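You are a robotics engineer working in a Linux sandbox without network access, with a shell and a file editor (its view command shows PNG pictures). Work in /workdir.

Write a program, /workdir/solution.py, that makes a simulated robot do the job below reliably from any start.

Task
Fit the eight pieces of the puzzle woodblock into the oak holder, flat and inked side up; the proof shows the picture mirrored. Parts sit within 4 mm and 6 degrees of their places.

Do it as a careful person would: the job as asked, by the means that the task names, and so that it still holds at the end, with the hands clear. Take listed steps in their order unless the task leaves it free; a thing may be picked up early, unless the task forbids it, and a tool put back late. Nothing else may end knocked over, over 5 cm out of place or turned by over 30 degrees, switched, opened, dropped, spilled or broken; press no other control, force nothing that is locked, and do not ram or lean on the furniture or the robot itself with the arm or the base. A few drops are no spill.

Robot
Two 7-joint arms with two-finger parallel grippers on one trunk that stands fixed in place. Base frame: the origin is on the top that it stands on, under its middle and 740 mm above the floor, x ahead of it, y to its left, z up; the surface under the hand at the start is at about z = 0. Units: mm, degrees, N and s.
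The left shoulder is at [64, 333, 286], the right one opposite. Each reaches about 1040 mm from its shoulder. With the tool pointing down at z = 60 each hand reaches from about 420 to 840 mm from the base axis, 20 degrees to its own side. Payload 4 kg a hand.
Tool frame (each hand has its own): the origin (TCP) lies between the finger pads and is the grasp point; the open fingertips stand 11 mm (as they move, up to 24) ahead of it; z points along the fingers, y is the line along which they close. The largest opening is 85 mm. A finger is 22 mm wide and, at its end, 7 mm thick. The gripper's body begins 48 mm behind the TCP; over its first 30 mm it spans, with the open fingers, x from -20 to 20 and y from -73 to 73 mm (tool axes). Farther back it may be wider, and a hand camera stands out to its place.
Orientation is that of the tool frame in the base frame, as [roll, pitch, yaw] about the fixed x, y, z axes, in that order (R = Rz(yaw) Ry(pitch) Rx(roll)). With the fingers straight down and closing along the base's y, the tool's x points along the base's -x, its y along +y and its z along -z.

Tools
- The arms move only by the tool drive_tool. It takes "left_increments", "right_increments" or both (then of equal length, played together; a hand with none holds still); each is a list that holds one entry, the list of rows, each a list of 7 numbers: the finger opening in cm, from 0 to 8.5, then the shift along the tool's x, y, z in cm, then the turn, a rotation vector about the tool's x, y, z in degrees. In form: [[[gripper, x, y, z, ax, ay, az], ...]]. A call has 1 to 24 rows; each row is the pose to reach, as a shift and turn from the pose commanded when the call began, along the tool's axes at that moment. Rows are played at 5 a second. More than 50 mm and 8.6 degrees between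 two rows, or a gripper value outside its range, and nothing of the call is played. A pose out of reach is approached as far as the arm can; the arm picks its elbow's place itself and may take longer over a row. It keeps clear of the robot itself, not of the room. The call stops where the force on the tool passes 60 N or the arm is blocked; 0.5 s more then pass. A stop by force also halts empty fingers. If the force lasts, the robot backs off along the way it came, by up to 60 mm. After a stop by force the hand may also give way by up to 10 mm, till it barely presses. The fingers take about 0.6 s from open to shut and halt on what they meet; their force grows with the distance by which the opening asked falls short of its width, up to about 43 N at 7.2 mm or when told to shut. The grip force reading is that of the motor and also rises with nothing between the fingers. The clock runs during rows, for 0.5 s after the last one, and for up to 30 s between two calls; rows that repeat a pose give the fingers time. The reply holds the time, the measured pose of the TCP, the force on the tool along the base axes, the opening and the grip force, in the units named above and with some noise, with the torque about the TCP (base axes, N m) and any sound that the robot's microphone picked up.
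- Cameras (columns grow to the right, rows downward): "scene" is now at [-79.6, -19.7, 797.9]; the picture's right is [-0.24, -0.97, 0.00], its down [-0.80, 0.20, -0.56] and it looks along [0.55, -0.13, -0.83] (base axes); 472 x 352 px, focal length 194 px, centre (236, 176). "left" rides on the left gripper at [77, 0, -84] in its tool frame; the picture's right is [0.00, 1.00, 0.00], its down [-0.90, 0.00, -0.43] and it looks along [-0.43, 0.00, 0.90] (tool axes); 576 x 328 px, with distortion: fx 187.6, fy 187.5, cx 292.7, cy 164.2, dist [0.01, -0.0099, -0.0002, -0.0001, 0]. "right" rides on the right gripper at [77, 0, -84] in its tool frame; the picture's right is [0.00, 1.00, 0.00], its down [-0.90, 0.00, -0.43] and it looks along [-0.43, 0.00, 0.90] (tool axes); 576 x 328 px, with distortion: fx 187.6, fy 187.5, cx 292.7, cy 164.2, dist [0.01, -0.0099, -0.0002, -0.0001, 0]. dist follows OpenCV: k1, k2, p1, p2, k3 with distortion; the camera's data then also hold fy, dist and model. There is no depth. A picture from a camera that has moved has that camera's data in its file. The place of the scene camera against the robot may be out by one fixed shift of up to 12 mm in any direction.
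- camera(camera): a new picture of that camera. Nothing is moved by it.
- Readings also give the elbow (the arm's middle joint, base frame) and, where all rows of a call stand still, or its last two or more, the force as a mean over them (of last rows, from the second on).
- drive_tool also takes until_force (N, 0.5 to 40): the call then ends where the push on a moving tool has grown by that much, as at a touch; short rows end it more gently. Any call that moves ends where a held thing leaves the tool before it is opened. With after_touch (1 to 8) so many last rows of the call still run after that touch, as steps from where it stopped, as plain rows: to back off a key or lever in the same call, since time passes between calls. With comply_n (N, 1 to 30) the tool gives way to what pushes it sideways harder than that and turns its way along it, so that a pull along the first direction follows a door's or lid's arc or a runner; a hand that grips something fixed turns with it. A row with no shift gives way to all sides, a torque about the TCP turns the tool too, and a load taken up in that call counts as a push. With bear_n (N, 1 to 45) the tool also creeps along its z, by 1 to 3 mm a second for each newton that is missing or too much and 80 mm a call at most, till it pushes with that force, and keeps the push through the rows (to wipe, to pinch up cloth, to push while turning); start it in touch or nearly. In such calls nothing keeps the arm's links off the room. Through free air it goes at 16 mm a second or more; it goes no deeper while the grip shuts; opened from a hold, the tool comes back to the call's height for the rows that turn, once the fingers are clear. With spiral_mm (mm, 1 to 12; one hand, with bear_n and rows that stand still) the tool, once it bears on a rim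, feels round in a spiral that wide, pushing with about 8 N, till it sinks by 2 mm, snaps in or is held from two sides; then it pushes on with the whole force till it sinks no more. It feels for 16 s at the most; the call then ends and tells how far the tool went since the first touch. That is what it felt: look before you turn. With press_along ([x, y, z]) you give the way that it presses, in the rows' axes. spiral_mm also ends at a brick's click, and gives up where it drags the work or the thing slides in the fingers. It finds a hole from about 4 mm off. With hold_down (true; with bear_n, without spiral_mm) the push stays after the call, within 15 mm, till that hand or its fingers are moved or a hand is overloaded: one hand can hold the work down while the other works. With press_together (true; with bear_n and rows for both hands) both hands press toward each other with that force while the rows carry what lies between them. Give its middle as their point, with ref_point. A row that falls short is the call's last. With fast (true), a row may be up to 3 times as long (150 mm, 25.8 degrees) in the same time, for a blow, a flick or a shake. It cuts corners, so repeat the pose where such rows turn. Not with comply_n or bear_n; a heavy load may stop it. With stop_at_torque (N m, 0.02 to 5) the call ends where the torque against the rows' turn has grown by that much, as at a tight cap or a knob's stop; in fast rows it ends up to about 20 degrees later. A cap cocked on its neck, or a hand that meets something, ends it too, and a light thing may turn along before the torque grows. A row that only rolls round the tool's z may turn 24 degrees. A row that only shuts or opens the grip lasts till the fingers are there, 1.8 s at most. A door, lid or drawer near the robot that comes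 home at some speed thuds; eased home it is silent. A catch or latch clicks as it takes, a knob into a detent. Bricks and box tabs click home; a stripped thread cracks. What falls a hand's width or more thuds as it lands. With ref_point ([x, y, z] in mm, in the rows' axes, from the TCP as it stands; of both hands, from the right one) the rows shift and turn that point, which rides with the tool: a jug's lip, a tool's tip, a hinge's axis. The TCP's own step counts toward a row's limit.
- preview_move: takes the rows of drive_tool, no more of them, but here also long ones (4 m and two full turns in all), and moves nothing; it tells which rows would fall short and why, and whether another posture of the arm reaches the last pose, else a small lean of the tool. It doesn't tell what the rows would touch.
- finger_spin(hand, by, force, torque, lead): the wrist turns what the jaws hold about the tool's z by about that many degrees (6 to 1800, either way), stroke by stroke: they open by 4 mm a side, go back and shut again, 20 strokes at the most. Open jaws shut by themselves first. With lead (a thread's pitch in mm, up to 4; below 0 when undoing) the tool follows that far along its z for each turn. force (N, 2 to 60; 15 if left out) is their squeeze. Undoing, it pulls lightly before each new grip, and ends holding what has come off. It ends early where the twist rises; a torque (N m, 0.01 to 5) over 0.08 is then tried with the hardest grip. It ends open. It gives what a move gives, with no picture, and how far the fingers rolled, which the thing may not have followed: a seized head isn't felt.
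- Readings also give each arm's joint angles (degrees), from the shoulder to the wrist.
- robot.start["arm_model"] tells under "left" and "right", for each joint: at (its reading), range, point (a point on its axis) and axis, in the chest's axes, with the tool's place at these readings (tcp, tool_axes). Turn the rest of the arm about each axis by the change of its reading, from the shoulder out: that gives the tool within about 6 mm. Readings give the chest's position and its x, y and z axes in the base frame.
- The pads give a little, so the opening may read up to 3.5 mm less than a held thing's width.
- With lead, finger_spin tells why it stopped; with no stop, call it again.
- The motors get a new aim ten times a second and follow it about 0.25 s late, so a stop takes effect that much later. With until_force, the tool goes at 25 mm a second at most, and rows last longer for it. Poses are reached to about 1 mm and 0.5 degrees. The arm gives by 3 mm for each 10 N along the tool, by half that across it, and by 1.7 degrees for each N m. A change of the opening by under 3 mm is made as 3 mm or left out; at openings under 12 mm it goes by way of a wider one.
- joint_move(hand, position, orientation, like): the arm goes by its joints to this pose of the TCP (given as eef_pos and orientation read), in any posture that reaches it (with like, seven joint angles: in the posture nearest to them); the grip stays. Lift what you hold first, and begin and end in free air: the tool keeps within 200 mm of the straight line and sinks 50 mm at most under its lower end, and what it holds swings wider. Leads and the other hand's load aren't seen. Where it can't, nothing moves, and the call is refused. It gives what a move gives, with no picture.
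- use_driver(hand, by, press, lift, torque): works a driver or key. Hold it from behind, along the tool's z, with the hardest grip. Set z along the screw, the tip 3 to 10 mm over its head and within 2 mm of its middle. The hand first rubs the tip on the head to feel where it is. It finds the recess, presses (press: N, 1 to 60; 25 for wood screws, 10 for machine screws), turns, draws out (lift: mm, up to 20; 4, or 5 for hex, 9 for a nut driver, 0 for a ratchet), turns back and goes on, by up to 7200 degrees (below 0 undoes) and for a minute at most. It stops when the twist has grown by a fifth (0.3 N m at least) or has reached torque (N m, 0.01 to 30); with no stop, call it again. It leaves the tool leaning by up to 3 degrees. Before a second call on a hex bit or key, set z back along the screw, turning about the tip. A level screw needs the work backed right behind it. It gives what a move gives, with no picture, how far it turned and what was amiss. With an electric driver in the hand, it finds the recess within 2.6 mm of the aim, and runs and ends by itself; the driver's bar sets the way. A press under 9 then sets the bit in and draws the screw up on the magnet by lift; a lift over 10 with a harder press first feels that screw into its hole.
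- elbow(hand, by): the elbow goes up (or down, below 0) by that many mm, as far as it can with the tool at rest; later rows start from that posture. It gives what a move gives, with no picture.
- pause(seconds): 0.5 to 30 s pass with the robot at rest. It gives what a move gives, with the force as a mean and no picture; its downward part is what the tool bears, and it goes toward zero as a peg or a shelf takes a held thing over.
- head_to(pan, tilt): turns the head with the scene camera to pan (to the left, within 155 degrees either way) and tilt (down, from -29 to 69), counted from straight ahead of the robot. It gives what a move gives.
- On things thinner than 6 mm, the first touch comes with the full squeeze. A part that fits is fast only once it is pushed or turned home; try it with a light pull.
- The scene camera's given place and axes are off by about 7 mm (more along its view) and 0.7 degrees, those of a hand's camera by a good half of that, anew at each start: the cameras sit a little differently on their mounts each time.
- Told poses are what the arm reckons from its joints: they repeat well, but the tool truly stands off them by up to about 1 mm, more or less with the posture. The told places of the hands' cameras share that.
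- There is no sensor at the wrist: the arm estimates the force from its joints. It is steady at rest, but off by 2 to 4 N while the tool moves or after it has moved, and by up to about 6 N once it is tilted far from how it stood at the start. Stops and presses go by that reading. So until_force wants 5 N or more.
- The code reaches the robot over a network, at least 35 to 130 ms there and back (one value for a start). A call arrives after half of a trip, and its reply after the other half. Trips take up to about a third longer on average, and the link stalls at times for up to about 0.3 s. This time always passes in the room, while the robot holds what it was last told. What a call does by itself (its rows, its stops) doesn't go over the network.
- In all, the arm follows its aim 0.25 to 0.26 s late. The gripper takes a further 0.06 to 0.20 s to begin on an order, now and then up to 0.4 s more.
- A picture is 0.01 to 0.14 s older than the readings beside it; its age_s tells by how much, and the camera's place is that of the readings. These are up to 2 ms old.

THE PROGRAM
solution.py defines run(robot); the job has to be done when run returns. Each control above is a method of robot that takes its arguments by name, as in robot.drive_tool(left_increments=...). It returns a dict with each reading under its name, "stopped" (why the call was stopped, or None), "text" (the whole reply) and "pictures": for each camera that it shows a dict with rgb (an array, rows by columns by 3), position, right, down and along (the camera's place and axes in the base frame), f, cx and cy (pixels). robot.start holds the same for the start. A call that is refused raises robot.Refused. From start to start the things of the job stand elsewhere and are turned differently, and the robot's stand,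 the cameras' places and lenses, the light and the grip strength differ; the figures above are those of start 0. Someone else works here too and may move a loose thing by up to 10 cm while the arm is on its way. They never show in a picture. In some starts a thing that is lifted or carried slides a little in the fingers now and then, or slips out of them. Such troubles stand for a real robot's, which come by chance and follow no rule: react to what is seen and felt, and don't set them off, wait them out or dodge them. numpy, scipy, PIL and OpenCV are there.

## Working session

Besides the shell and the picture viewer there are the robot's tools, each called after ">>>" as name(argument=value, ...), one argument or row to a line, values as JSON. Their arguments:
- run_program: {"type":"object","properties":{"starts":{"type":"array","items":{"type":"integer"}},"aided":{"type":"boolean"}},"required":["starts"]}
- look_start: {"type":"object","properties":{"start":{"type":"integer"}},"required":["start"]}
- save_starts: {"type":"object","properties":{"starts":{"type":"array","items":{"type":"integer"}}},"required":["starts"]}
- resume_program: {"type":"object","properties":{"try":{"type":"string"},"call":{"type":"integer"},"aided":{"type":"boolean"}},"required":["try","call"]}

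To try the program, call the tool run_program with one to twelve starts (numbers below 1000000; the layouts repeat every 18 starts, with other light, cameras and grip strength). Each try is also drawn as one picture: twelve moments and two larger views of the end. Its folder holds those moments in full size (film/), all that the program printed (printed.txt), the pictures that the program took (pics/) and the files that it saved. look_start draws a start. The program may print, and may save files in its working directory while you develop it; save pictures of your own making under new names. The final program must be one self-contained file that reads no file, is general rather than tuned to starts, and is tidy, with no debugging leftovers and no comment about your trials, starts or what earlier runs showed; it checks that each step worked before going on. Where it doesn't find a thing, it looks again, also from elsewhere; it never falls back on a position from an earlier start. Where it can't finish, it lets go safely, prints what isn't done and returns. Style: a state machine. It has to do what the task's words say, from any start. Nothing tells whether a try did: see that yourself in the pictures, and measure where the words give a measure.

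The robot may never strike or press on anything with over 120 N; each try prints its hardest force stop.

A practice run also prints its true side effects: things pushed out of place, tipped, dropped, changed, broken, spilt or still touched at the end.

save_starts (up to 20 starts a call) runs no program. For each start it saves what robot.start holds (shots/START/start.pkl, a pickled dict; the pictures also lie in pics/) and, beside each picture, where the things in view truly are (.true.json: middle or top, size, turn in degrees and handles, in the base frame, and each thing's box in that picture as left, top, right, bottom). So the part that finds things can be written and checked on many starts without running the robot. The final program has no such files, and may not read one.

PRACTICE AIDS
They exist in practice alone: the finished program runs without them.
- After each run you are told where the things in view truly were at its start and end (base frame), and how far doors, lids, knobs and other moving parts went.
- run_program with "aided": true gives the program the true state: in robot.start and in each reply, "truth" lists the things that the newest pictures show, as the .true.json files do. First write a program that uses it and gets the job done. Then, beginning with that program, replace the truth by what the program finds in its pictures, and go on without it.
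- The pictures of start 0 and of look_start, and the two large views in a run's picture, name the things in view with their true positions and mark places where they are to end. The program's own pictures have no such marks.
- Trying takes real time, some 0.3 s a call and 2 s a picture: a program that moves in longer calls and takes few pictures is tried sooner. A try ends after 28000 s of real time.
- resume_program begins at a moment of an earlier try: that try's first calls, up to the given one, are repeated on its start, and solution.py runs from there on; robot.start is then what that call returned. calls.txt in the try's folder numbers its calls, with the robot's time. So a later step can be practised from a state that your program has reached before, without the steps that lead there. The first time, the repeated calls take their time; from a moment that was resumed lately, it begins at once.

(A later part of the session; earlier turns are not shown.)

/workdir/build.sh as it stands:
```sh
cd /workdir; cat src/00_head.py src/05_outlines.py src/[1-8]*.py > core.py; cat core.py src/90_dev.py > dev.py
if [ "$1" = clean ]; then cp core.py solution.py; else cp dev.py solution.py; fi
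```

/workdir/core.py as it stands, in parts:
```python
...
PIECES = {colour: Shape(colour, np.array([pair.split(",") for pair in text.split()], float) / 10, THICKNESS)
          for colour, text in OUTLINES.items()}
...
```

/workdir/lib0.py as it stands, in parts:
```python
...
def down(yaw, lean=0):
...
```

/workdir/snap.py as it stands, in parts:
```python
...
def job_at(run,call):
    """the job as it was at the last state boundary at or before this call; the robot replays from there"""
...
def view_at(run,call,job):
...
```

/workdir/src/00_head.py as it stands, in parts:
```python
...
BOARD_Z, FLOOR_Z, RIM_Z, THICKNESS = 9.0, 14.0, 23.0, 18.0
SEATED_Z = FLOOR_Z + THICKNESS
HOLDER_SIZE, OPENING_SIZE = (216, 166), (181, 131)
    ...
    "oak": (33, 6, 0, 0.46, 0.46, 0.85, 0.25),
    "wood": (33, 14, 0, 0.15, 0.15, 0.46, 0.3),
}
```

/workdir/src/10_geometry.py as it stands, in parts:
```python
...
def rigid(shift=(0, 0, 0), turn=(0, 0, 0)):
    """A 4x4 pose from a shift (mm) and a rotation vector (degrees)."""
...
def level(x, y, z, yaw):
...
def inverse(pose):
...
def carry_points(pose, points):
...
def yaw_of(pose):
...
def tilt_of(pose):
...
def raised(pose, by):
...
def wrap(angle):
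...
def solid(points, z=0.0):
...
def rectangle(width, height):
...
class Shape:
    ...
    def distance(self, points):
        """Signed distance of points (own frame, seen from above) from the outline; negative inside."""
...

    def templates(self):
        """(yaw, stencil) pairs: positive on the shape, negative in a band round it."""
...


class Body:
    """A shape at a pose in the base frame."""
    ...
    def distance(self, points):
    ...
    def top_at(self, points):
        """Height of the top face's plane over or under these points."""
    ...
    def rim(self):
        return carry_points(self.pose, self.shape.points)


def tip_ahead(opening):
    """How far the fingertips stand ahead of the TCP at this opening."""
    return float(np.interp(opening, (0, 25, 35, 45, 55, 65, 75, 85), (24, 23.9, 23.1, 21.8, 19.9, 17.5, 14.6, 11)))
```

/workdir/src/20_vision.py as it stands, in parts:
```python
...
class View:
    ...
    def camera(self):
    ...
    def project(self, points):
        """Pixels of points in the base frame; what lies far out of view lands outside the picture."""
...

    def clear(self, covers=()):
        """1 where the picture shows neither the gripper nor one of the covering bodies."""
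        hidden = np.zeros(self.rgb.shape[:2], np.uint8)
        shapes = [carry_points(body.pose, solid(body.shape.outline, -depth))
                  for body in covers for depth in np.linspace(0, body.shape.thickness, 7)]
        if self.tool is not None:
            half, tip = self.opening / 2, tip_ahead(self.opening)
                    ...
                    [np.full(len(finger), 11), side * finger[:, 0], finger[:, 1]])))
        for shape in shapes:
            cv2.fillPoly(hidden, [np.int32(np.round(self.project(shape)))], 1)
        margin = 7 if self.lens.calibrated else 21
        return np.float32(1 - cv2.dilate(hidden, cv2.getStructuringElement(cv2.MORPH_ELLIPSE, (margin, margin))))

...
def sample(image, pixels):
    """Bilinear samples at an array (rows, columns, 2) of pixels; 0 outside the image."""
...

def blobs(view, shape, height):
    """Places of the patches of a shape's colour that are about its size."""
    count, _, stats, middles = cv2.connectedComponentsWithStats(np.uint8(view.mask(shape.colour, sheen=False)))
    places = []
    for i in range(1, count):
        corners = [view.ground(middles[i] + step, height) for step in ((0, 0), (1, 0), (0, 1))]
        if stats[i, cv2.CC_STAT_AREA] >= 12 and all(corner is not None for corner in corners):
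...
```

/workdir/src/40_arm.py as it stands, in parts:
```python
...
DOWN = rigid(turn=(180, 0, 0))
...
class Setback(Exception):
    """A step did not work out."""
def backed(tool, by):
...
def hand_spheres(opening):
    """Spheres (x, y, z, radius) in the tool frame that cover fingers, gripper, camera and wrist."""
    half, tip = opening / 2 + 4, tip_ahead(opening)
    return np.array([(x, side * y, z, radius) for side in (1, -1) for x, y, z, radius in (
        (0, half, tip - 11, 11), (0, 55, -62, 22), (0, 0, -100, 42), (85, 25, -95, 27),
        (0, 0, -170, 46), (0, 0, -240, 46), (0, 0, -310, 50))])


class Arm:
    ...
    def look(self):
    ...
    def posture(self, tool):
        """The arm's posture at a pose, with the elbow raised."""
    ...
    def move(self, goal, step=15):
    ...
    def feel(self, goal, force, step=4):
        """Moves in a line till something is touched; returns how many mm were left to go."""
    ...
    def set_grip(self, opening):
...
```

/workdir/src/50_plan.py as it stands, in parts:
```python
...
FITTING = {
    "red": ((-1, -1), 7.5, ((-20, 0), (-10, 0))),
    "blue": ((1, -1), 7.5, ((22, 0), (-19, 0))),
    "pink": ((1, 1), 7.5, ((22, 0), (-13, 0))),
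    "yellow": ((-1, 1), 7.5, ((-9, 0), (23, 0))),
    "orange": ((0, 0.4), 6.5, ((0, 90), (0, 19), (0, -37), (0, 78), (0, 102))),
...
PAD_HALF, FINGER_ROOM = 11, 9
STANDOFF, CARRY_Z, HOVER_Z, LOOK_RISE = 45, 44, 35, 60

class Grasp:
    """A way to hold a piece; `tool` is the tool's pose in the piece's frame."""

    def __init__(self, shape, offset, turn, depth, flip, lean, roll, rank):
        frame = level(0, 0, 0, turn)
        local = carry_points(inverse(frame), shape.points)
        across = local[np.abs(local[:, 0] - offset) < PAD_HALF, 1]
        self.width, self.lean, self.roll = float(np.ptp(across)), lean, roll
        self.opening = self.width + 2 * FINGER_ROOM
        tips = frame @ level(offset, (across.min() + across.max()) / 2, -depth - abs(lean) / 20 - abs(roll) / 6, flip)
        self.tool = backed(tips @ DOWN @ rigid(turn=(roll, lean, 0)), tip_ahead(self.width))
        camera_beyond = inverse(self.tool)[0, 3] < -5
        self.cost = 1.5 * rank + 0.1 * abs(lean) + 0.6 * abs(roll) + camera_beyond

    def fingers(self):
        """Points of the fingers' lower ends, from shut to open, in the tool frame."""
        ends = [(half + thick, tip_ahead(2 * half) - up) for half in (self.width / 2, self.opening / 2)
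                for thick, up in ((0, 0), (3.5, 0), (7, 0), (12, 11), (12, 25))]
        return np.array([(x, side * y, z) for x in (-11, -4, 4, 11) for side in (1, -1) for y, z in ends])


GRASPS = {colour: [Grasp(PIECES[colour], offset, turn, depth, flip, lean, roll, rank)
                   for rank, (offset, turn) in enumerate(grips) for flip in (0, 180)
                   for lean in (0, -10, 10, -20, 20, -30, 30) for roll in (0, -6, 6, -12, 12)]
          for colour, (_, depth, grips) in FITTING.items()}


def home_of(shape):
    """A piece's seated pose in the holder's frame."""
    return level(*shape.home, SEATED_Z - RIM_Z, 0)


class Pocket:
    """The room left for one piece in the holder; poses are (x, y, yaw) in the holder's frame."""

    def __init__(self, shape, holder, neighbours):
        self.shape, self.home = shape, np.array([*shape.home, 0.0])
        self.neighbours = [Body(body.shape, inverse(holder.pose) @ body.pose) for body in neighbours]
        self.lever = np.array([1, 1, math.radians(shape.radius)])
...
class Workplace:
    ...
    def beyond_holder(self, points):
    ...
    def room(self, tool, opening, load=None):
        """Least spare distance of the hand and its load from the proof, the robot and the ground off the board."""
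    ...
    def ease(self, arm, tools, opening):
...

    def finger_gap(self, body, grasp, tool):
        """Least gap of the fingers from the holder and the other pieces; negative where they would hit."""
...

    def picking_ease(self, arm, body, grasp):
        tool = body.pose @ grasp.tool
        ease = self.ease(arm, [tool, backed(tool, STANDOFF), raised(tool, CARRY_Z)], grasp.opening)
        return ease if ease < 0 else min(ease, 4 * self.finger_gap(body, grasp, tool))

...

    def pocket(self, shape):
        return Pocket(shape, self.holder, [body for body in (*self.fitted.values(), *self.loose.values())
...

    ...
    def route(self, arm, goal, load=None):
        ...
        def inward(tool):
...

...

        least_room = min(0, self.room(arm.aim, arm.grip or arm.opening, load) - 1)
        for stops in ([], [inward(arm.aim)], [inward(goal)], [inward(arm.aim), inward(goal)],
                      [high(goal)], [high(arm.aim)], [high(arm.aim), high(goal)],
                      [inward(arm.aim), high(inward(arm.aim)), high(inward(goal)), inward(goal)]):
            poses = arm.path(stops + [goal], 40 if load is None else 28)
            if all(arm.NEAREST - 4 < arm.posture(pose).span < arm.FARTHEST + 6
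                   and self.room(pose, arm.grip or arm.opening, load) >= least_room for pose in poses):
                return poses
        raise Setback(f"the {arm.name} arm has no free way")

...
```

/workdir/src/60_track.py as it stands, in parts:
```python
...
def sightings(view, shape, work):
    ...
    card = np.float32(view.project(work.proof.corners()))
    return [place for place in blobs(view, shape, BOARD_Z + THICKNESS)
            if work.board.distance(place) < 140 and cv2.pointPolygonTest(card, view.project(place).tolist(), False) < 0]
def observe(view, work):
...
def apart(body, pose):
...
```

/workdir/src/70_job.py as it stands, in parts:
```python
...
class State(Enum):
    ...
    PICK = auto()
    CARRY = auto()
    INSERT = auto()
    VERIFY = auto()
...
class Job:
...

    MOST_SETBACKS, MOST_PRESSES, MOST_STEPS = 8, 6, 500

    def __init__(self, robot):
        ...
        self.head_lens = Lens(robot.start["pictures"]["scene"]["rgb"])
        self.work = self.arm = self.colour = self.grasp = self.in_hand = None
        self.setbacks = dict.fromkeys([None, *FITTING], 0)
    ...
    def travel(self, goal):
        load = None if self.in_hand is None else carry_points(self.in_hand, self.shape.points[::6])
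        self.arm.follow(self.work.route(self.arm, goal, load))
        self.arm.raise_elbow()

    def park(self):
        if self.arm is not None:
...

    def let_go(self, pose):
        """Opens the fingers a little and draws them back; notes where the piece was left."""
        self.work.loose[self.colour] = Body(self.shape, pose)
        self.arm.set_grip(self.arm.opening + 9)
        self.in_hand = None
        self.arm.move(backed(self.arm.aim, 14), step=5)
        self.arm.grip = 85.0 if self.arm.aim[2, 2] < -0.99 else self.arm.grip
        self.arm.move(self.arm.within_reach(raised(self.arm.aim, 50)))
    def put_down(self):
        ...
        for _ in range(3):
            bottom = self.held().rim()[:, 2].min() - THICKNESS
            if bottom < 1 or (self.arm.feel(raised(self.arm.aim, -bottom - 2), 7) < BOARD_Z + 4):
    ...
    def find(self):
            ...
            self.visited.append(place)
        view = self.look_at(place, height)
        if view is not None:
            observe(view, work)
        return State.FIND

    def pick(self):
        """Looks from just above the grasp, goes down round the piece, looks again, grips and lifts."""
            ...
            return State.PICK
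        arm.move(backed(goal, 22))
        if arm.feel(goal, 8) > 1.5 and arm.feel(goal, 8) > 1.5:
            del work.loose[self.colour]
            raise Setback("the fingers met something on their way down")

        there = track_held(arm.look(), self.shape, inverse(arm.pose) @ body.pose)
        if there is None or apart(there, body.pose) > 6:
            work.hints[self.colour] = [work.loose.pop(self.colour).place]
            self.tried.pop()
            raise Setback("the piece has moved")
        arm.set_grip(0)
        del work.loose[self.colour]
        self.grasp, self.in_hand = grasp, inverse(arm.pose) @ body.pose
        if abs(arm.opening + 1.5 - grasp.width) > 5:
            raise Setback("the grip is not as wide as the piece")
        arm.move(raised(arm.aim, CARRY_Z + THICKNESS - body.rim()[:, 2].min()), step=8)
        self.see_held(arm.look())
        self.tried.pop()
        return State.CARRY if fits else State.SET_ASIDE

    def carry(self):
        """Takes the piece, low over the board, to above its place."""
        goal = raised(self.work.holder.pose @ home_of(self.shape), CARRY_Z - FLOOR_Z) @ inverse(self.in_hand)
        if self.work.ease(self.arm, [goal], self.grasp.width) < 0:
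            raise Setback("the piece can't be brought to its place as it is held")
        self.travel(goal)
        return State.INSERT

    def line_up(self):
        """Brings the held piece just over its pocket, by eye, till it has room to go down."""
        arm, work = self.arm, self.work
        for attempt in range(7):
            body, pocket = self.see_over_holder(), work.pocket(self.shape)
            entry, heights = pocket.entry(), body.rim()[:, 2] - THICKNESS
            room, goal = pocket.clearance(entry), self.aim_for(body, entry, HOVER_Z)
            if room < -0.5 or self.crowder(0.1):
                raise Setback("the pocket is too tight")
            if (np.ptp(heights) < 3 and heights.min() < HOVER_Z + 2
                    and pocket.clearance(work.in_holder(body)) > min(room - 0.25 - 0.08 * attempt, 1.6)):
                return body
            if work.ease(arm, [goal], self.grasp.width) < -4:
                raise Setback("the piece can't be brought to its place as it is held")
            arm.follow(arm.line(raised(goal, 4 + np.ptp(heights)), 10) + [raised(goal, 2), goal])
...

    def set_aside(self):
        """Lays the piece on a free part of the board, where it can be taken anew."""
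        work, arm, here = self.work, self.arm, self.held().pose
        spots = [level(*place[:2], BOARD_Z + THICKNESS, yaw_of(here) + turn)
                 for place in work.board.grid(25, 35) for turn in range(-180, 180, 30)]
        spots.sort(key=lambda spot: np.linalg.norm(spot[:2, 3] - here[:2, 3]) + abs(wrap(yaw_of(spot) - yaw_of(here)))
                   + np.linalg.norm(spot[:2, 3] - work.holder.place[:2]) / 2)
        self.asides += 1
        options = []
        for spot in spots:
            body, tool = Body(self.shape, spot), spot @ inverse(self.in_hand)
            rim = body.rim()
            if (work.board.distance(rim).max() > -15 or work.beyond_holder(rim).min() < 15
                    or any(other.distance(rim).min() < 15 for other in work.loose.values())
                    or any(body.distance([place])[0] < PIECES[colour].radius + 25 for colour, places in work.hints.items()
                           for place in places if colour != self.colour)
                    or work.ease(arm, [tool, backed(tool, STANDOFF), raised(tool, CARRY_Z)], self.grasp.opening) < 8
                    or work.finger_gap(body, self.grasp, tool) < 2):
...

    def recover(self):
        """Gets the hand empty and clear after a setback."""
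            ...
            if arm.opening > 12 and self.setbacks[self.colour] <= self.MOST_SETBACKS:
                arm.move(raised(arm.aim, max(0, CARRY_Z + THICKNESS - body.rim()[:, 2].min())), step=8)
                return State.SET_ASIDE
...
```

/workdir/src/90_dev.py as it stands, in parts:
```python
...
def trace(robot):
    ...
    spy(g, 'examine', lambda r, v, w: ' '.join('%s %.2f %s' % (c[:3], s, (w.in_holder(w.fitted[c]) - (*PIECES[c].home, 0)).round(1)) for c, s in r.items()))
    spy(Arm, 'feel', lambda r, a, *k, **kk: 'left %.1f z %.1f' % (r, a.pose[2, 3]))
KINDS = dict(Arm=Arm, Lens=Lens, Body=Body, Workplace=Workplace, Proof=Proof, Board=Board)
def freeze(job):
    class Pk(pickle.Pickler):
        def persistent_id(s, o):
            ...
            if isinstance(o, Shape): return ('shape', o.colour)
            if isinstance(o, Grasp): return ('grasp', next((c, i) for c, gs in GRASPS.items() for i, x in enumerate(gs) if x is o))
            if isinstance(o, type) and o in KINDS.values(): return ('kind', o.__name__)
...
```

View /workdir/v/show.png

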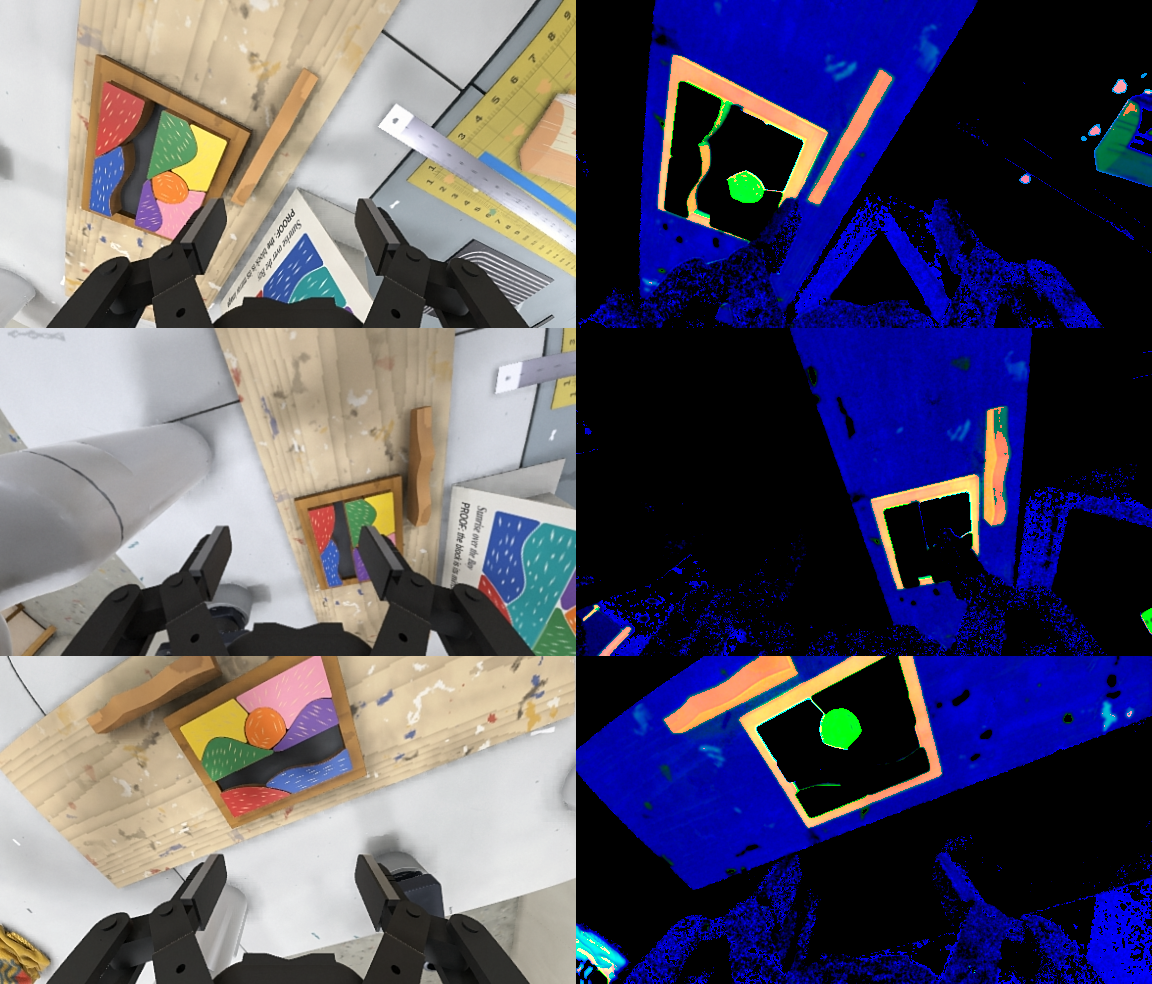

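```bash
cd /workdir && python - <<'E'
from sub import *
sub('src/00_head.py','''    "wood": (33''','''    "bare": (31, 6.5, 0, 0.4, 0.4, 0.75, 0.15),
    "wood": (33''')
sub('src/10_geometry.py',
'''    def templates(self):''','''    def extent(self, bearing):
        """How far the outline reaches from the middle toward a bearing."""
        return float((self.outline @ level(0, 0, 0, bearing)[:2, 0]).max())

    def templates(self):''',
'''        return carry_points(self.pose, self.shape.points)
''','''        return carry_points(self.pose, self.shape.points)

    def foot(self):
        return carry_points(self.pose, self.shape.points - (0, 0, self.shape.thickness))

    def lowest(self):
        return float(min(self.rim()[:, 2].min(), self.foot()[:, 2].min()))

    def slices(self):
        """The outline at several depths; together they cover the body in a picture."""
        return [carry_points(self.pose, solid(self.shape.outline, -depth))
                for depth in np.linspace(0, self.shape.thickness, 7)]
''')
sub('src/20_vision.py',
'''    def clear(self, covers=()):''','''    def paint(self, image, polygons, value):
        for polygon in polygons:
            cv2.fillPoly(image, [np.int32(np.round(self.project(polygon)))], value)

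    def clear(self, covers=()):''',
'''        shapes = [carry_points(body.pose, solid(body.shape.outline, -depth))
                  for body in covers for depth in np.linspace(0, body.shape.thickness, 7)]
''','''        shapes = [polygon for body in covers for polygon in body.slices()]
''',
'''        for shape in shapes:
            cv2.fillPoly(hidden, [np.int32(np.round(self.project(shape)))], 1)
''','''        self.paint(hidden, shapes, 1)
''',
'''def blobs(view, shape, height):
    """Places of the patches of a shape's colour that are about its size."""
    count, _, stats, middles = cv2.connectedComponentsWithStats(np.uint8(view.mask(shape.colour, sheen=False)))
''','''def blobs(view, mask, shape):
    """Places of the mask's patches that are about as large as a piece."""
    count, _, stats, middles = cv2.connectedComponentsWithStats(np.uint8(mask))
''',
"view.ground(middles[i] + step, height)","view.ground(middles[i] + step, BOARD_Z + THICKNESS)")
sub('src/60_track.py',"blobs(view, shape, BOARD_Z + THICKNESS)","blobs(view, view.mask(shape.colour, sheen=False), shape)")
sub('src/40_arm.py','''    return np.array([(x, side * y, z, radius) for side in (1, -1) for x, y, z, radius in (
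        (0, half, tip - 11, 11), (0, 55, -62, 22), (0, 0, -100, 42), (85, 25, -95, 27),
        (0, 0, -170, 46), (0, 0, -240, 46), (0, 0, -310, 50))])''','''    pairs = [(x, side * y, z, radius) for x, y, z, radius in (
        (0, half, tip - 11, 11), (0, 55, -62, 22), (85, 25, -95, 27)) for side in (1, -1)]
    return np.array(pairs + [(0, 0, -100, 42), (0, 0, -170, 46), (0, 0, -240, 46), (0, 0, -310, 50)])''',
"that cover fingers, gripper, camera and wrist.","that cover the two fingers, gripper, camera and wrist.")
cut('src/50_plan.py','class Grasp:','def home_of(','''class Grasp:
    """A way to hold a piece. `tool` is the tool's pose in the piece's frame.

    `tips` is the frame midway between the fingertips, with z toward the hand. `hinge` is how the
    piece is tipped, against lying flat, when it is laid down.
    """

    def __init__(self, tips, width, lean, roll, rank, hinge=None):
        self.width, self.lean, self.roll, self.opening = width, lean, roll, width + 2 * FINGER_ROOM
        self.hinge, self.exit = (np.eye(4), 14) if hinge is None else (hinge, 75)
        tips = tips @ rigid((0, 0, -abs(lean) / 20 - abs(roll) / 6))
        self.tool = backed(tips @ DOWN @ rigid(turn=(roll, lean, 0)), tip_ahead(width))
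        camera_beyond = inverse(self.tool)[0, 3] < -5
        self.cost = 1.5 * rank + 0.1 * abs(lean) + 0.6 * abs(roll) + camera_beyond

    def spheres(self):
        """The hand as spheres in the tool frame; the fingers' ends, from shut to open, are given as points."""
        ends = [(half + thick, tip_ahead(2 * half) - up) for half in (self.width / 2, self.opening / 2)
                for thick, up in ((0, 0), (3.5, 0), (7, 0), (12, 11), (12, 25))]
        fingers = [(x, side * y, z, 0) for x in (-11, -4, 4, 11) for side in (1, -1) for y, z in ends]
        return np.vstack([fingers, hand_spheres(self.opening)[2:]])


def pinch(shape, offset, turn, depth):
    """For a grip across a piece's edges: the frame midway between the pads, and the width."""
    frame = level(0, 0, 0, turn)
    local = carry_points(inverse(frame), shape.points)
    across = local[np.abs(local[:, 0] - offset) < PAD_HALF, 1]
    return frame @ level(offset, (across.min() + across.max()) / 2, -depth, 0), float(np.ptp(across))


GRASPS = {colour: [Grasp(tips @ level(0, 0, 0, flip), width, lean, roll, rank)
                   for rank, (tips, width) in enumerate(pinch(PIECES[colour], *grip, depth) for grip in grips)
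                   for flip in (0, 180) for lean in (0, -10, 10, -20, 20, -30, 30) for roll in (0, -6, 6, -12, 12)]
          for colour, (_, depth, grips) in FITTING.items()}


''')
cut('src/50_plan.py','    def finger_gap(','    def picking_ease(','''    def hand_gap(self, body, grasp, tool):
        """Least gap of the hand from the ground, the holder and the other pieces; negative where it would hit."""
        spheres = grasp.spheres()
        points, radii = carry_points(tool, spheres[:, :3]), spheres[:, 3]
        lowest = points[:, 2] - radii
        gaps = [np.maximum(other.distance(points) - radii - 2, 4 * (lowest - other.top_at(points)))
                for other in (self.holder, *self.fitted.values(), *self.loose.values())
                if other.shape is not body.shape]
        return float(min(np.min(gaps), 4 * (lowest - np.where(radii > 0, BOARD_Z + 5, 2)).min()))

''')
sub('src/50_plan.py',"self.finger_gap(","self.hand_gap(",
'''    def pocket(self, shape):''','''    def free_spots(self, arm, held, grasp, in_hand):
        """Yields (piece as it would lie, tool's pose) for the places on the board where it can be laid down."""
        def effort(spot):
            return (np.linalg.norm(spot[:2, 3] - held.place[:2]) + abs(wrap(yaw_of(spot) - yaw_of(held.pose)))
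                    + np.linalg.norm(spot[:2, 3] - self.holder.place[:2]) / 2)

        others = [body for body in self.loose.values() if body.shape is not held.shape]
        unseen = [(place, PIECES[colour].radius + 25) for colour, places in self.hints.items()
                  for place in places if colour != held.shape.colour]
        for spot in sorted((level(*place[:2], BOARD_Z + THICKNESS, yaw_of(held.pose) + turn)
                            for place in self.board.grid(25, 35) for turn in range(-180, 180, 30)), key=effort):
            body, tool = Body(held.shape, spot), spot @ grasp.hinge @ inverse(in_hand)
            rim, stages = body.rim(), [tool, backed(tool, max(STANDOFF, grasp.exit)), raised(tool, CARRY_Z)]
            if (self.board.distance(rim).max() < -15 and self.beyond_holder(rim).min() > 15
                    and self.ease(arm, stages, grasp.opening) > 8
                    and all(other.distance(rim).min() > 15 for other in others)
                    and all(body.distance([place])[0] > room for place, room in unseen)
                    and self.hand_gap(body, grasp, tool) > 2):
                yield body, tool

    def pocket(self, shape):''',
'''        least_room = min(0, self.room(arm.aim, arm.grip or arm.opening, load) - 1)
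        for stops in ([], [inward(arm.aim)], [inward(goal)], [inward(arm.aim), inward(goal)],
''','''        def passable(tool):
            return (arm.NEAREST - 4 < arm.posture(tool).span < arm.FARTHEST + 6
                    and self.room(tool, arm.grip or arm.opening, load) >= least_room
                    and (load is None or carry_points(tool, load)[:, 2].min() >= least_height))

        least_room = min(0, self.room(arm.aim, arm.grip or arm.opening, load) - 1)
        least_height = 0 if load is None else min(SEATED_Z + 4, carry_points(arm.aim, load)[:, 2].min() - 1)
        for stops in ([], [inward(arm.aim)], [inward(goal)], [inward(arm.aim), inward(goal)],
                      [raised(arm.aim, 40), raised(goal, 40)],
''',
'''            if all(arm.NEAREST - 4 < arm.posture(pose).span < arm.FARTHEST + 6
                   and self.room(pose, arm.grip or arm.opening, load) >= least_room for pose in poses):
''','''            if all(map(passable, poses)):
''')
open('src/65_tumbled.py','w').write('''

# ---------------------------------------------------------- tumbled pieces

def stray_wood(view, work):
    """+1 where bare wood shows that no known thing accounts for, -1 where none shows, 0 where that can't be told."""
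    holder, pieces = work.holder, [*work.fitted.values(), *work.loose.values()]
    known, opening = np.zeros(view.rgb.shape[:2], np.uint8), np.zeros((2, *view.rgb.shape[:2]), np.uint8)
    for image, depth in zip(opening, (0, RIM_Z - FLOOR_Z)):
        view.paint(image, [carry_points(holder.pose, solid(rectangle(*OPENING_SIZE), -depth))], 1)
    view.paint(known, holder.slices(), 1)
    known[opening.all(0)] = 0
    view.paint(known, [polygon for body in pieces for polygon in body.slices()], 1)
    view.paint(known, [body.slices()[0] for body in pieces], 0)
    return view.evidence("bare") * (1 - cv2.dilate(known, np.ones((7, 7), np.uint8)))


def bare_patches(view, work, shape):
    """Places near the hand where a piece may lie on its side or its face."""
    mask = cv2.morphologyEx(np.uint8(stray_wood(view, work) > 0), cv2.MORPH_OPEN, np.ones((5, 5), np.uint8))
    return [place for place in blobs(view, mask, shape)
            if work.board.distance(place) < 80 and np.linalg.norm(place[:2] - view.tool[:2, 3]) < 170]


def on_edge(bearing):
    """The turn that stands a piece on its edge toward this bearing."""
    return rigid(turn=(90, 0, 0)) @ level(0, 0, 0, -90 - bearing)


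def rests(shape):
    """The ways in which a piece may come to rest, as poses of its middle over the ground."""
    extents = np.array([shape.extent(bearing) for bearing in range(360)])
    steady = (extents == ndimage.minimum_filter1d(extents, 31, mode="wrap")) & (extents < 33)
    return ([rigid((0, 0, THICKNESS / 2), (turn, 0, 0)) for turn in (180, 40, -40)]
            + [raised(on_edge(bearing), extents[bearing]) for bearing in np.flatnonzero(steady)])


def fit_tumbled(views, work, shape, place):
    """The piece near a place, posed so that its bare and inked faces cover what the pictures show; or None."""
    grid = np.mgrid[-99:100:3, -99:100:3].reshape(2, -1).T
    face, centred = solid(grid[shape.distance(grid) < 0]), rigid((0, 0, THICKNESS / 2))
    up = np.tile((0.0, 0.0, 1.0), (len(face), 1))
    depths = np.arange(1.5, THICKNESS, 3)
    spots = np.vstack([face, face - (0, 0, THICKNESS), *(shape.points[::2] - (0, 0, depth) for depth in depths)])
    normals = np.vstack([up, -up, *[shape.normals[::2]] * len(depths)])
    inked = np.arange(len(spots)) < len(face)
    evidence = [(view, cv2.GaussianBlur(view.evidence(shape.colour), (0, 0), 1),
                 cv2.GaussianBlur(stray_wood(view, work), (0, 0), 1.5)) for view in views]

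    def votes(middle):
        pose, cast = middle @ centred, []
        points, facing = carry_points(pose, spots), normals @ pose[:3, :3].T
        for view, ink, wood in evidence:
            rays, pixels = view.camera()[:3, 3] - points, view.project(points)[None]
            size = np.maximum((rays * facing).sum(1), 0) / np.linalg.norm(rays, axis=1) ** 3
            cast.append(size * np.where(inked, sample(ink, pixels), sample(wood, pixels))[0])
        return np.concatenate(cast)

    def refined(guess):
        def moved(x):
            return rigid(guess[:3, 3] + x[:3], x[3:]) @ rigid(-guess[:3, 3]) @ guess

        def loss(x):
            return -100 * votes(moved(x)).sum() + 2e-4 * x[2:5] @ x[2:5]

        return moved(optimize.minimize(loss, np.zeros(6), method="BFGS", options={"eps": 0.3, "maxiter": 30}).x)

    ground = SEATED_Z - 9 if work.beyond_holder(place) < 0 else BOARD_Z
    guesses = [max((level(*place[:2], ground, side + yaw) @ rest for yaw in range(0, 180, 10)),
                   key=lambda guess: votes(guess).sum()) for rest in rests(shape) for side in (0, 180)]
    best = max(map(refined, guesses), key=lambda middle: votes(middle).sum())
    return Body(shape, best @ centred) if votes(best).sum() > 0.7 * np.abs(votes(best)).sum() else None


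def tipped(shape, bearing, angle=None):
    """Tips a flat piece up about its foot toward this bearing; by default so little that it falls back."""
    extent = shape.extent(bearing)
    edge = level(0, 0, -THICKNESS, bearing) @ rigid((extent, 0, 0))
    angle = angle or math.degrees(math.atan2(extent, THICKNESS / 2)) - 9
    return edge @ rigid(turn=(0, angle, 0)) @ inverse(edge)


def turning_grasps(body):
    """Grasps with which a piece that stands on its edge or lies on its face can be turned inked side up."""
    shape, grasps = body.shape, []
    if body.pose[2, 2] < -0.7:
        for rank, (offset, turn) in enumerate(FITTING[shape.colour][2]):
            tips, width = pinch(shape, offset, turn, THICKNESS - 5)
            for end, (flip, lean) in itertools.product((0, 180), ((0, 38), (180, -50))):
                hinge = tipped(shape, turn + end, 90 if shape.extent(turn + end) < 30 else None)
                grasps.append(Grasp(tips @ level(0, 0, 0, end + flip) @ DOWN, width, lean, 0, rank, hinge))
        return grasps
    bearing = math.degrees(math.atan2(-body.pose[2, 1], -body.pose[2, 0]))
    x, _, z = carry_points(on_edge(bearing), shape.points).T
    for offset in range(-45, 46, 15):
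        height = z[np.abs(x - offset) < 4].max(initial=-99) + shape.extent(bearing)
        if height > 21:
            tips = inverse(on_edge(bearing)) @ rigid((offset, THICKNESS / 2, max(15, height - 13) - shape.extent(bearing)))
            grasps += [Grasp(tips @ level(0, 0, 0, flip), THICKNESS, lean, 0, abs(offset) / 15, tipped(shape, bearing))
                       for flip in (0, 180) for lean in (0, -15, 15, -30, 30)]
    return grasps
''')
sub('src/70_job.py',
"    CARRY = auto()\n","    TURN_UP = auto()\n    CARRY = auto()\n",
"MOST_SETBACKS, MOST_PRESSES, MOST_STEPS = 8, 6, 500","MOST_SETBACKS, MOST_PRESSES, MOST_STEPS = 12, 6, 800",
"self.work = self.arm = self.colour = self.grasp = self.in_hand = None","self.work = self.arm = self.colour = self.grasp = self.in_hand = self.patch = None",
"""        load = None if self.in_hand is None else carry_points(self.in_hand, self.shape.points[::6])
""","""        load = None
        if self.in_hand is not None:
            piece = Body(self.shape, self.in_hand)
            load = np.vstack([piece.rim(), piece.foot()])[::5]
""",
"""        view = self.look_at(place, height)
        if view is not None:
            observe(view, work)
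        return State.FIND
""","""        view = self.look_at(place, height)
        if view is not None and self.colour not in observe(view, work):
            for self.patch in bare_patches(view, work, self.shape):
                return State.TURN_UP
        return State.FIND
""",
"""        arm.move(backed(goal, 22))
        if arm.feel(goal, 8) > 1.5 and arm.feel(goal, 8) > 1.5:
            del work.loose[self.colour]
            raise Setback("the fingers met something on their way down")

        there = track_held(arm.look(), self.shape, inverse(arm.pose) @ body.pose)
        if there is None or apart(there, body.pose) > 6:
            work.hints[self.colour] = [work.loose.pop(self.colour).place]
            self.tried.pop()
            raise Setback("the piece has moved")
        arm.set_grip(0)
        del work.loose[self.colour]
        self.grasp, self.in_hand = grasp, inverse(arm.pose) @ body.pose
        if abs(arm.opening + 1.5 - grasp.width) > 5:
            raise Setback("the grip is not as wide as the piece")
        arm.move(raised(arm.aim, CARRY_Z + THICKNESS - body.rim()[:, 2].min()), step=8)
        self.see_held(arm.look())
        self.tried.pop()
        return State.CARRY if fits else State.SET_ASIDE
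""","""        work.hints[self.colour] = [work.loose.pop(self.colour).place]
        self.go_round(goal)
        there = track_held(arm.look(), self.shape, inverse(arm.pose) @ body.pose)
        if there is None or apart(there, body.pose) > 6:
            self.tried.pop()
            raise Setback("the piece has moved")
        self.take(body, grasp)
        self.see_held(arm.look())
        self.tried.pop()
        return State.CARRY if fits else State.SET_ASIDE

    def turn_up(self):
        \"\"\"Takes a piece that has tumbled onto its edge or its face so that it can be laid down inked side up.\"\"\"
        work = self.work
        self.setbacks[self.colour] += 1
        views = [self.view_from_above(self.patch, 110, twist) for twist in (-100, 0, 100)]
        body = fit_tumbled(views, work, self.shape, self.patch)
        if body is None:
            return State.FIND if self.setbacks[self.colour] < self.MOST_SETBACKS else State.CHOOSE
        if body.pose[2, 2] > 0.7:
            work.loose[self.colour] = body
            return State.CHOOSE
        work.hints[self.colour] = [self.patch]
        ways = sorted(itertools.product(turning_grasps(body), self.arms), key=lambda way: way[0].cost + 3 * (
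            way[1] is not self.arm) - 0.15 * min(25, work.picking_ease(way[1], body, way[0])))
        for grasp, arm in ways:
            if work.picking_ease(arm, body, grasp) > 0 and any(work.free_spots(arm, body, grasp, inverse(grasp.tool))):
                self.use(arm)
                arm.grip = grasp.opening
                self.travel(backed(body.pose @ grasp.tool, STANDOFF))
                self.go_round(body.pose @ grasp.tool)
                self.take(body, grasp)
                return State.SET_ASIDE
        raise Setback("there is no way to turn the piece over")
""",
"""    def let_go(self, pose):
        \"\"\"Opens the fingers a little and draws them back; notes where the piece was left.\"\"\"
        self.work.loose[self.colour] = Body(self.shape, pose)
        self.arm.set_grip(self.arm.opening + 9)
        self.in_hand = None
        self.arm.move(backed(self.arm.aim, 14), step=5)
""","""    def go_round(self, goal):
        \"\"\"Lowers the open fingers round a piece, feeling their way.\"\"\"
        self.arm.move(backed(goal, 22))
        if self.arm.feel(goal, 8) > 1.5 and self.arm.feel(goal, 8) > 1.5:
            raise Setback("the fingers met something on their way down")

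    def take(self, body, grasp):
        \"\"\"Grips the piece between the fingers and lifts it.\"\"\"
        arm = self.arm
        arm.set_grip(0)
        self.grasp, self.in_hand = grasp, inverse(arm.pose) @ body.pose
        if abs(arm.opening + 1.5 - grasp.width) > 5:
            raise Setback("the grip is not as wide as the piece")
        arm.move(raised(arm.aim, max(8, CARRY_Z - body.lowest())), step=8)

    def let_go(self, pose):
        \"\"\"Opens the fingers a little and draws them back; notes where the piece was left.\"\"\"
        self.work.hints[self.colour] = [np.array([*pose[:2, 3], BOARD_Z + THICKNESS])]
        if tilt_of(pose) < 25:
            self.work.loose[self.colour] = Body(self.shape, pose)
        self.arm.set_grip(self.arm.opening + 9)
        self.in_hand = None
        self.arm.move(backed(self.arm.aim, self.grasp.exit), step=6)
""",
"bottom = self.held().rim()[:, 2].min() - THICKNESS","bottom = self.held().lowest()",
"max(0, CARRY_Z + THICKNESS - body.rim()[:, 2].min())","max(0, CARRY_Z - body.lowest())")
cut('src/70_job.py','    def set_aside(','    def recover(','''    def set_aside(self):
        """Lays the piece on a free part of the board, where it can best be taken anew."""
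        self.asides += 1
        options = []
        for body, tool in self.work.free_spots(self.arm, self.held(), self.grasp, self.in_hand):
            choice = self.best_grasp(body, may_set_aside=False)
            options.append(((choice[0] if choice else 100) + 0.05 * len(options), tool))
            if options[-1][0] < 5 or len(options) > 80:
                break
        if options:
            self.travel(raised(min(options, key=lambda option: option[0])[1], CARRY_Z - BOARD_Z))
            if self.arm.opening < 12:
                raise Setback("the piece has slipped out")
        self.put_down()
        return State.CHOOSE

''')
sub('src/90_dev.py',"if isinstance(o, Grasp): return ('grasp', next((c, i) for c, gs in GRASPS.items() for i, x in enumerate(gs) if x is o))",
"if isinstance(o, Grasp) and o.exit < 20: return ('grasp', next((c, i) for c, gs in GRASPS.items() for i, x in enumerate(gs) if x is o))",
"Proof=Proof, Board=Board)","Proof=Proof, Board=Board, Grasp=Grasp)",
"    spy(Arm, 'feel'","    spy(g, 'fit_tumbled', lambda b, *a: 'none' if b is None else '%s x %s z %s low %.1f' % (b.place, b.pose[:3, 0], b.pose[:3, 2], b.lowest()))\n    spy(g, 'bare_patches', lambda r, *a: r and str(r))\n    spy(Arm, 'feel'")
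E
sh build.sh; export OMP_NUM_THREADS=1; cat > t6.py <<'E'
from snap import *
import time
run='014_start32'; j,_=job_at(run,419); w=j.work
for a in j.arms: a.parked_elbow=np.array([130,385*(1 if a.name=='left' else -1),697.])
vs={c:view_at(run,c,j) for c in (421,426,434,436,438,440)}
for c,v in vs.items(): print(c,bare_patches(v,w,j.shape))
for c,s in PIECES.items(): print(c,[round(r[2,3],1) for r in rests(s)])
for use in ((421,426,438),(421,434,436),(421,),(426,436)):
    t=time.time(); b=fit_tumbled([vs[c] for c in use],w,j.shape,bare_patches(vs[421],w,j.shape)[0]); print(use,time.time()-t)
    if b: print(carry_points(b.pose,[(0,0,-9)]),b.pose[:3,0],b.pose[:3,2],b.lowest())
    if use[-1]==438: keep=b
b=keep; t=time.time()
for g in turning_grasps(b)[::3]:
    for arm in j.arms:
        e=w.picking_ease(arm,b,g)
        if e>0:
            s=next(w.free_spots(arm,b,g,inverse(g.tool)),None)
            print(arm.name,round(g.cost,1),g.lean,round(e,1),(b.pose@g.tool)[:3,3],s and (s[0].place,s[1][:3,3],s[1][:3,2],Body(b.shape,s[1]@inverse(g.tool)).lowest()),round(time.time()-t,1))
E
python t6.py
```

```text
421 [array([399.84, 230.6 ,  27.  ])]
426 []
434 []
436 []
438 [array([397.02, 221.66,  27.  ])]
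440 []
red [np.float64(9.0), np.float64(9.0), np.float64(9.0), np.float64(17.7), np.float64(16.1)]
blue [np.float64(9.0), np.float64(9.0), np.float64(9.0), np.float64(16.3), np.float64(14.8)]
yellow [np.float64(9.0), np.float64(9.0), np.float64(9.0), np.float64(17.3), np.float64(27.3)]
pink [np.float64(9.0), np.float64(9.0), np.float64(9.0), np.float64(18.8), np.float64(30.4)]
orange [np.float64(9.0), np.float64(9.0), np.float64(9.0), np.float64(22.1), np.float64(22.0), np.float64(21.0)]
green [np.float64(9.0), np.float64(9.0), np.float64(9.0), np.float64(23.2), np.float64(18.1)]
purple [np.float64(9.0), np.float64(9.0), np.float64(9.0), np.float64(16.4), np.float64(13.9)]
teal [np.float64(9.0), np.float64(9.0), np.float64(9.0), np.float64(13.3), np.float64(17.9)]
(421, 426, 438) 3.993640422821045
[[398.18 207.94  25.46]] [-0.05 -1.    0.03] [ 1.   -0.05 -0.03] 10.166852151823878
(421, 434, 436) 4.3069140911102295
[[399.05 223.15  24.8 ]] [ 0.05  1.   -0.01] [ 1.   -0.05  0.02] 5.168226920274783
(421,) 1.6211507320404053
[[399.28 230.25  26.91]] [0.05 1.   0.04] [ 1.   -0.05  0.  ] 8.971150819546317
(426, 436) 3.1592071056365967
[[401.77 207.74  18.71]] [-0.08 -0.99  0.09] [ 0.99 -0.08  0.08] -2.643769735867142
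left 4.5 0 22.8 [396.61 162.96  56.71] (array([337.49, 257.52,  27.  ]), array([382.  , 247.33,  50.31]), array([ 0.04,  0.64, -0.77]), 9.00854985357173) 0.1
right 4.5 0 22.8 [396.61 162.96  56.71] (array([361.86, 332.52,  27.  ]), array([375.29, 288.88,  50.31]), array([ 0.57,  0.29, -0.77]), 9.00854985357173) 0.2
left 7.5 -30 14.6 [397.13 174.91  52.01] (array([361.86, 307.52,  27.  ]), array([339.84, 282.44,  46.7 ]), array([ 0.19, -0.72, -0.66]), 9.008549853571719) 0.3
left 7.0 -15 22.1 [396.23 156.78  55.15] (array([361.86, 332.52,  27.  ]), array([378.98, 283.81,  49.11]), array([ 0.44,  0.51, -0.74]), 9.008549853571733) 0.4
right 7.0 -15 22.1 [396.23 156.78  55.15] (array([386.24, 332.52,  27.  ]), array([376.7 , 281.77,  49.11]), array([ 0.63,  0.22, -0.74]), 9.008549853571733) 0.5
left 8.5 30 14.6 [397.13 174.91  52.01] (array([361.86, 307.52,  27.  ]), array([339.84, 282.44,  46.7 ]), array([ 0.19, -0.72, -0.66]), 9.008549853571726) 0.6
left 4.5 15 20.3 [396.98 171.76  52.83] (array([337.49, 257.52,  27.  ]), array([373.34, 250.3 ,  47.33]), array([-0.22,  0.63, -0.74]), 9.008549853571733) 0.7
right 4.5 15 20.3 [396.98 171.76  52.83] (array([386.24, 332.52,  27.  ]), array([379.01, 296.67,  47.33]), array([ 0.63,  0.22, -0.74]), 9.008549853571733) 0.8
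left 4.0 0 21.0 [397.37 177.94  54.39] (array([337.49, 257.52,  27.  ]), array([367.1 , 249.63,  48.53]), array([ 0.04,  0.64, -0.77]), 9.00854985357173) 0.8
right 4.0 0 11.9 [397.37 177.94  54.39] (array([337.49, 257.52,  27.  ]), array([367.1 , 249.63,  48.53]), array([ 0.04,  0.64, -0.77]), 9.00854985357173) 0.9
left 7.0 -30 15.0 [396.58 166.    49.69] (array([361.86, 332.52,  27.  ]), array([377.94, 293.62,  44.92]), array([ 0.27,  0.7 , -0.66]), 9.008549853571736) 1.0
right 7.0 -30 15.0 [396.58 166.    49.69] (array([361.86, 332.52,  27.  ]), array([377.94, 293.62,  44.92]), array([ 0.27,  0.7 , -0.66]), 9.008549853571736) 1.1
left 3.0 -15 11.6 [398.35 199.11  48.13] (array([337.49, 282.52,  27.  ]), array([328.62, 280.54,  43.72]), array([ 0.05, -0.67, -0.74]), 9.008549853571733) 1.2
right 3.0 -15 0.1 [398.35 199.11  48.13] (array([337.49, 307.52,  27.  ]), array([343.64, 300.83,  43.72]), array([ 0.56,  0.38, -0.74]), 9.00854985357173) 1.3
left 4.0 15 11.6 [398.35 199.11  48.13] (array([337.49, 282.52,  27.  ]), array([328.62, 280.54,  43.72]), array([ 0.05, -0.67, -0.74]), 9.008549853571736) 1.4
right 4.0 15 0.1 [398.35 199.11  48.13] (array([337.49, 307.52,  27.  ]), array([346.36, 309.5 ,  43.72]), array([-0.05,  0.67, -0.74]), 9.008549853571733) 1.6
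left 0.0 0 17.2 [398.86 207.9   49.33] (array([337.49, 257.52,  27.  ]), array([337.32, 254.52,  44.64]), array([ 0.04,  0.64, -0.77]), 9.008549853571722) 1.7
right 0.0 0 17.2 [398.86 207.9   49.33] (array([337.49, 257.52,  27.  ]), array([337.32, 254.52,  44.64]), array([ 0.04,  0.64, -0.77]), 9.008549853571722) 1.7
left 1.5 -15 5.7 [398.48 201.72  47.76] (array([313.11, 307.52,  27.  ]), array([317.2 , 302.46,  43.44]), array([ 0.12,  0.66, -0.74]), 9.008549853571733) 1.9
right 1.5 -15 5.7 [398.48 201.72  47.76] (array([361.86, 332.52,  27.  ]), array([362.87, 326.09,  43.44]), array([ 0.44,  0.51, -0.74]), 9.008549853571733) 2.0
left 4.0 15 5.7 [399.3  216.7   47.76] (array([337.49, 307.52,  27.  ]), array([329.02, 310.66,  43.44]), array([ 0.12,  0.66, -0.74]), 9.008549853571733) 2.1
right 4.0 15 5.7 [399.3  216.7   47.76] (array([361.86, 332.52,  27.  ]), array([356.09, 339.47,  43.44]), array([ 0.44,  0.51, -0.74]), 9.008549853571733) 2.2
left 1.5 0 16.5 [399.68 222.88  49.33] (array([337.49, 257.52,  27.  ]), array([322.34, 255.34,  44.64]), array([ 0.04,  0.64, -0.77]), 9.008549853571722) 2.3
right 1.5 0 9.6 [399.68 222.88  49.33] (array([337.49, 257.52,  27.  ]), array([322.34, 255.34,  44.64]), array([ 0.04,  0.64, -0.77]), 9.008549853571722) 2.4
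left 5.5 -15 41.2 [400.84 244.04  49.35] (array([361.86, 307.52,  27.  ]), array([379.11, 339.48,  44.66]), array([ 0.38, -0.56, -0.74]), 9.00854985357173) 2.4
left 7.0 30 11.1 [399.76 225.92  46.21] (array([361.86, 332.52,  27.  ]), array([352.81, 348.15,  42.25]), array([ 0.27,  0.7 , -0.66]), 9.008549853571736) 2.5
right 7.0 30 12.4 [399.76 225.92  46.21] (array([386.24, 332.52,  27.  ]), array([386.21, 350.59,  42.25]), array([ 0.58,  0.47, -0.66]), 9.008549853571736) 2.6
left 4.5 15 39.3 [400.84 244.04  49.35] (array([361.86, 307.52,  27.  ]), array([379.11, 339.48,  44.66]), array([ 0.38, -0.56, -0.74]), 9.008549853571733) 2.7
left 5.5 0 39.0 [401.36 252.83  50.71] (array([337.49, 282.52,  27.  ]), array([375.87, 306.33,  45.71]), array([ 0.29, -0.57, -0.77]), 9.008549853571733) 2.8
right 5.5 0 10.4 [401.36 252.83  50.71] (array([337.49, 257.52,  27.  ]), array([292.34, 256.09,  45.71]), array([ 0.04,  0.64, -0.77]), 9.00854985357173) 2.9
left 8.5 -30 59.1 [401.88 264.79  46.01] (array([361.86, 307.52,  27.  ]), array([392.26, 355.7 ,  42.1 ]), array([ 0.19, -0.72, -0.66]), 9.008549853571726) 3.0
left 6.0 -15 18.0 [400.98 246.65  49.15] (array([337.49, 257.52,  27.  ]), array([298.58, 256.76,  44.51]), array([-0.22,  0.63, -0.74]), 9.008549853571726) 3.1
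right 6.0 -15 18.0 [400.98 246.65  49.15] (array([337.49, 257.52,  27.  ]), array([298.58, 256.76,  44.51]), array([-0.22,  0.63, -0.74]), 9.008549853571726) 3.2
left 7.5 30 11.6 [401.88 264.79  46.01] (array([361.86, 307.52,  27.  ]), array([392.26, 355.7 ,  42.1 ]), array([ 0.19, -0.72, -0.66]), 9.008549853571726) 3.2
```

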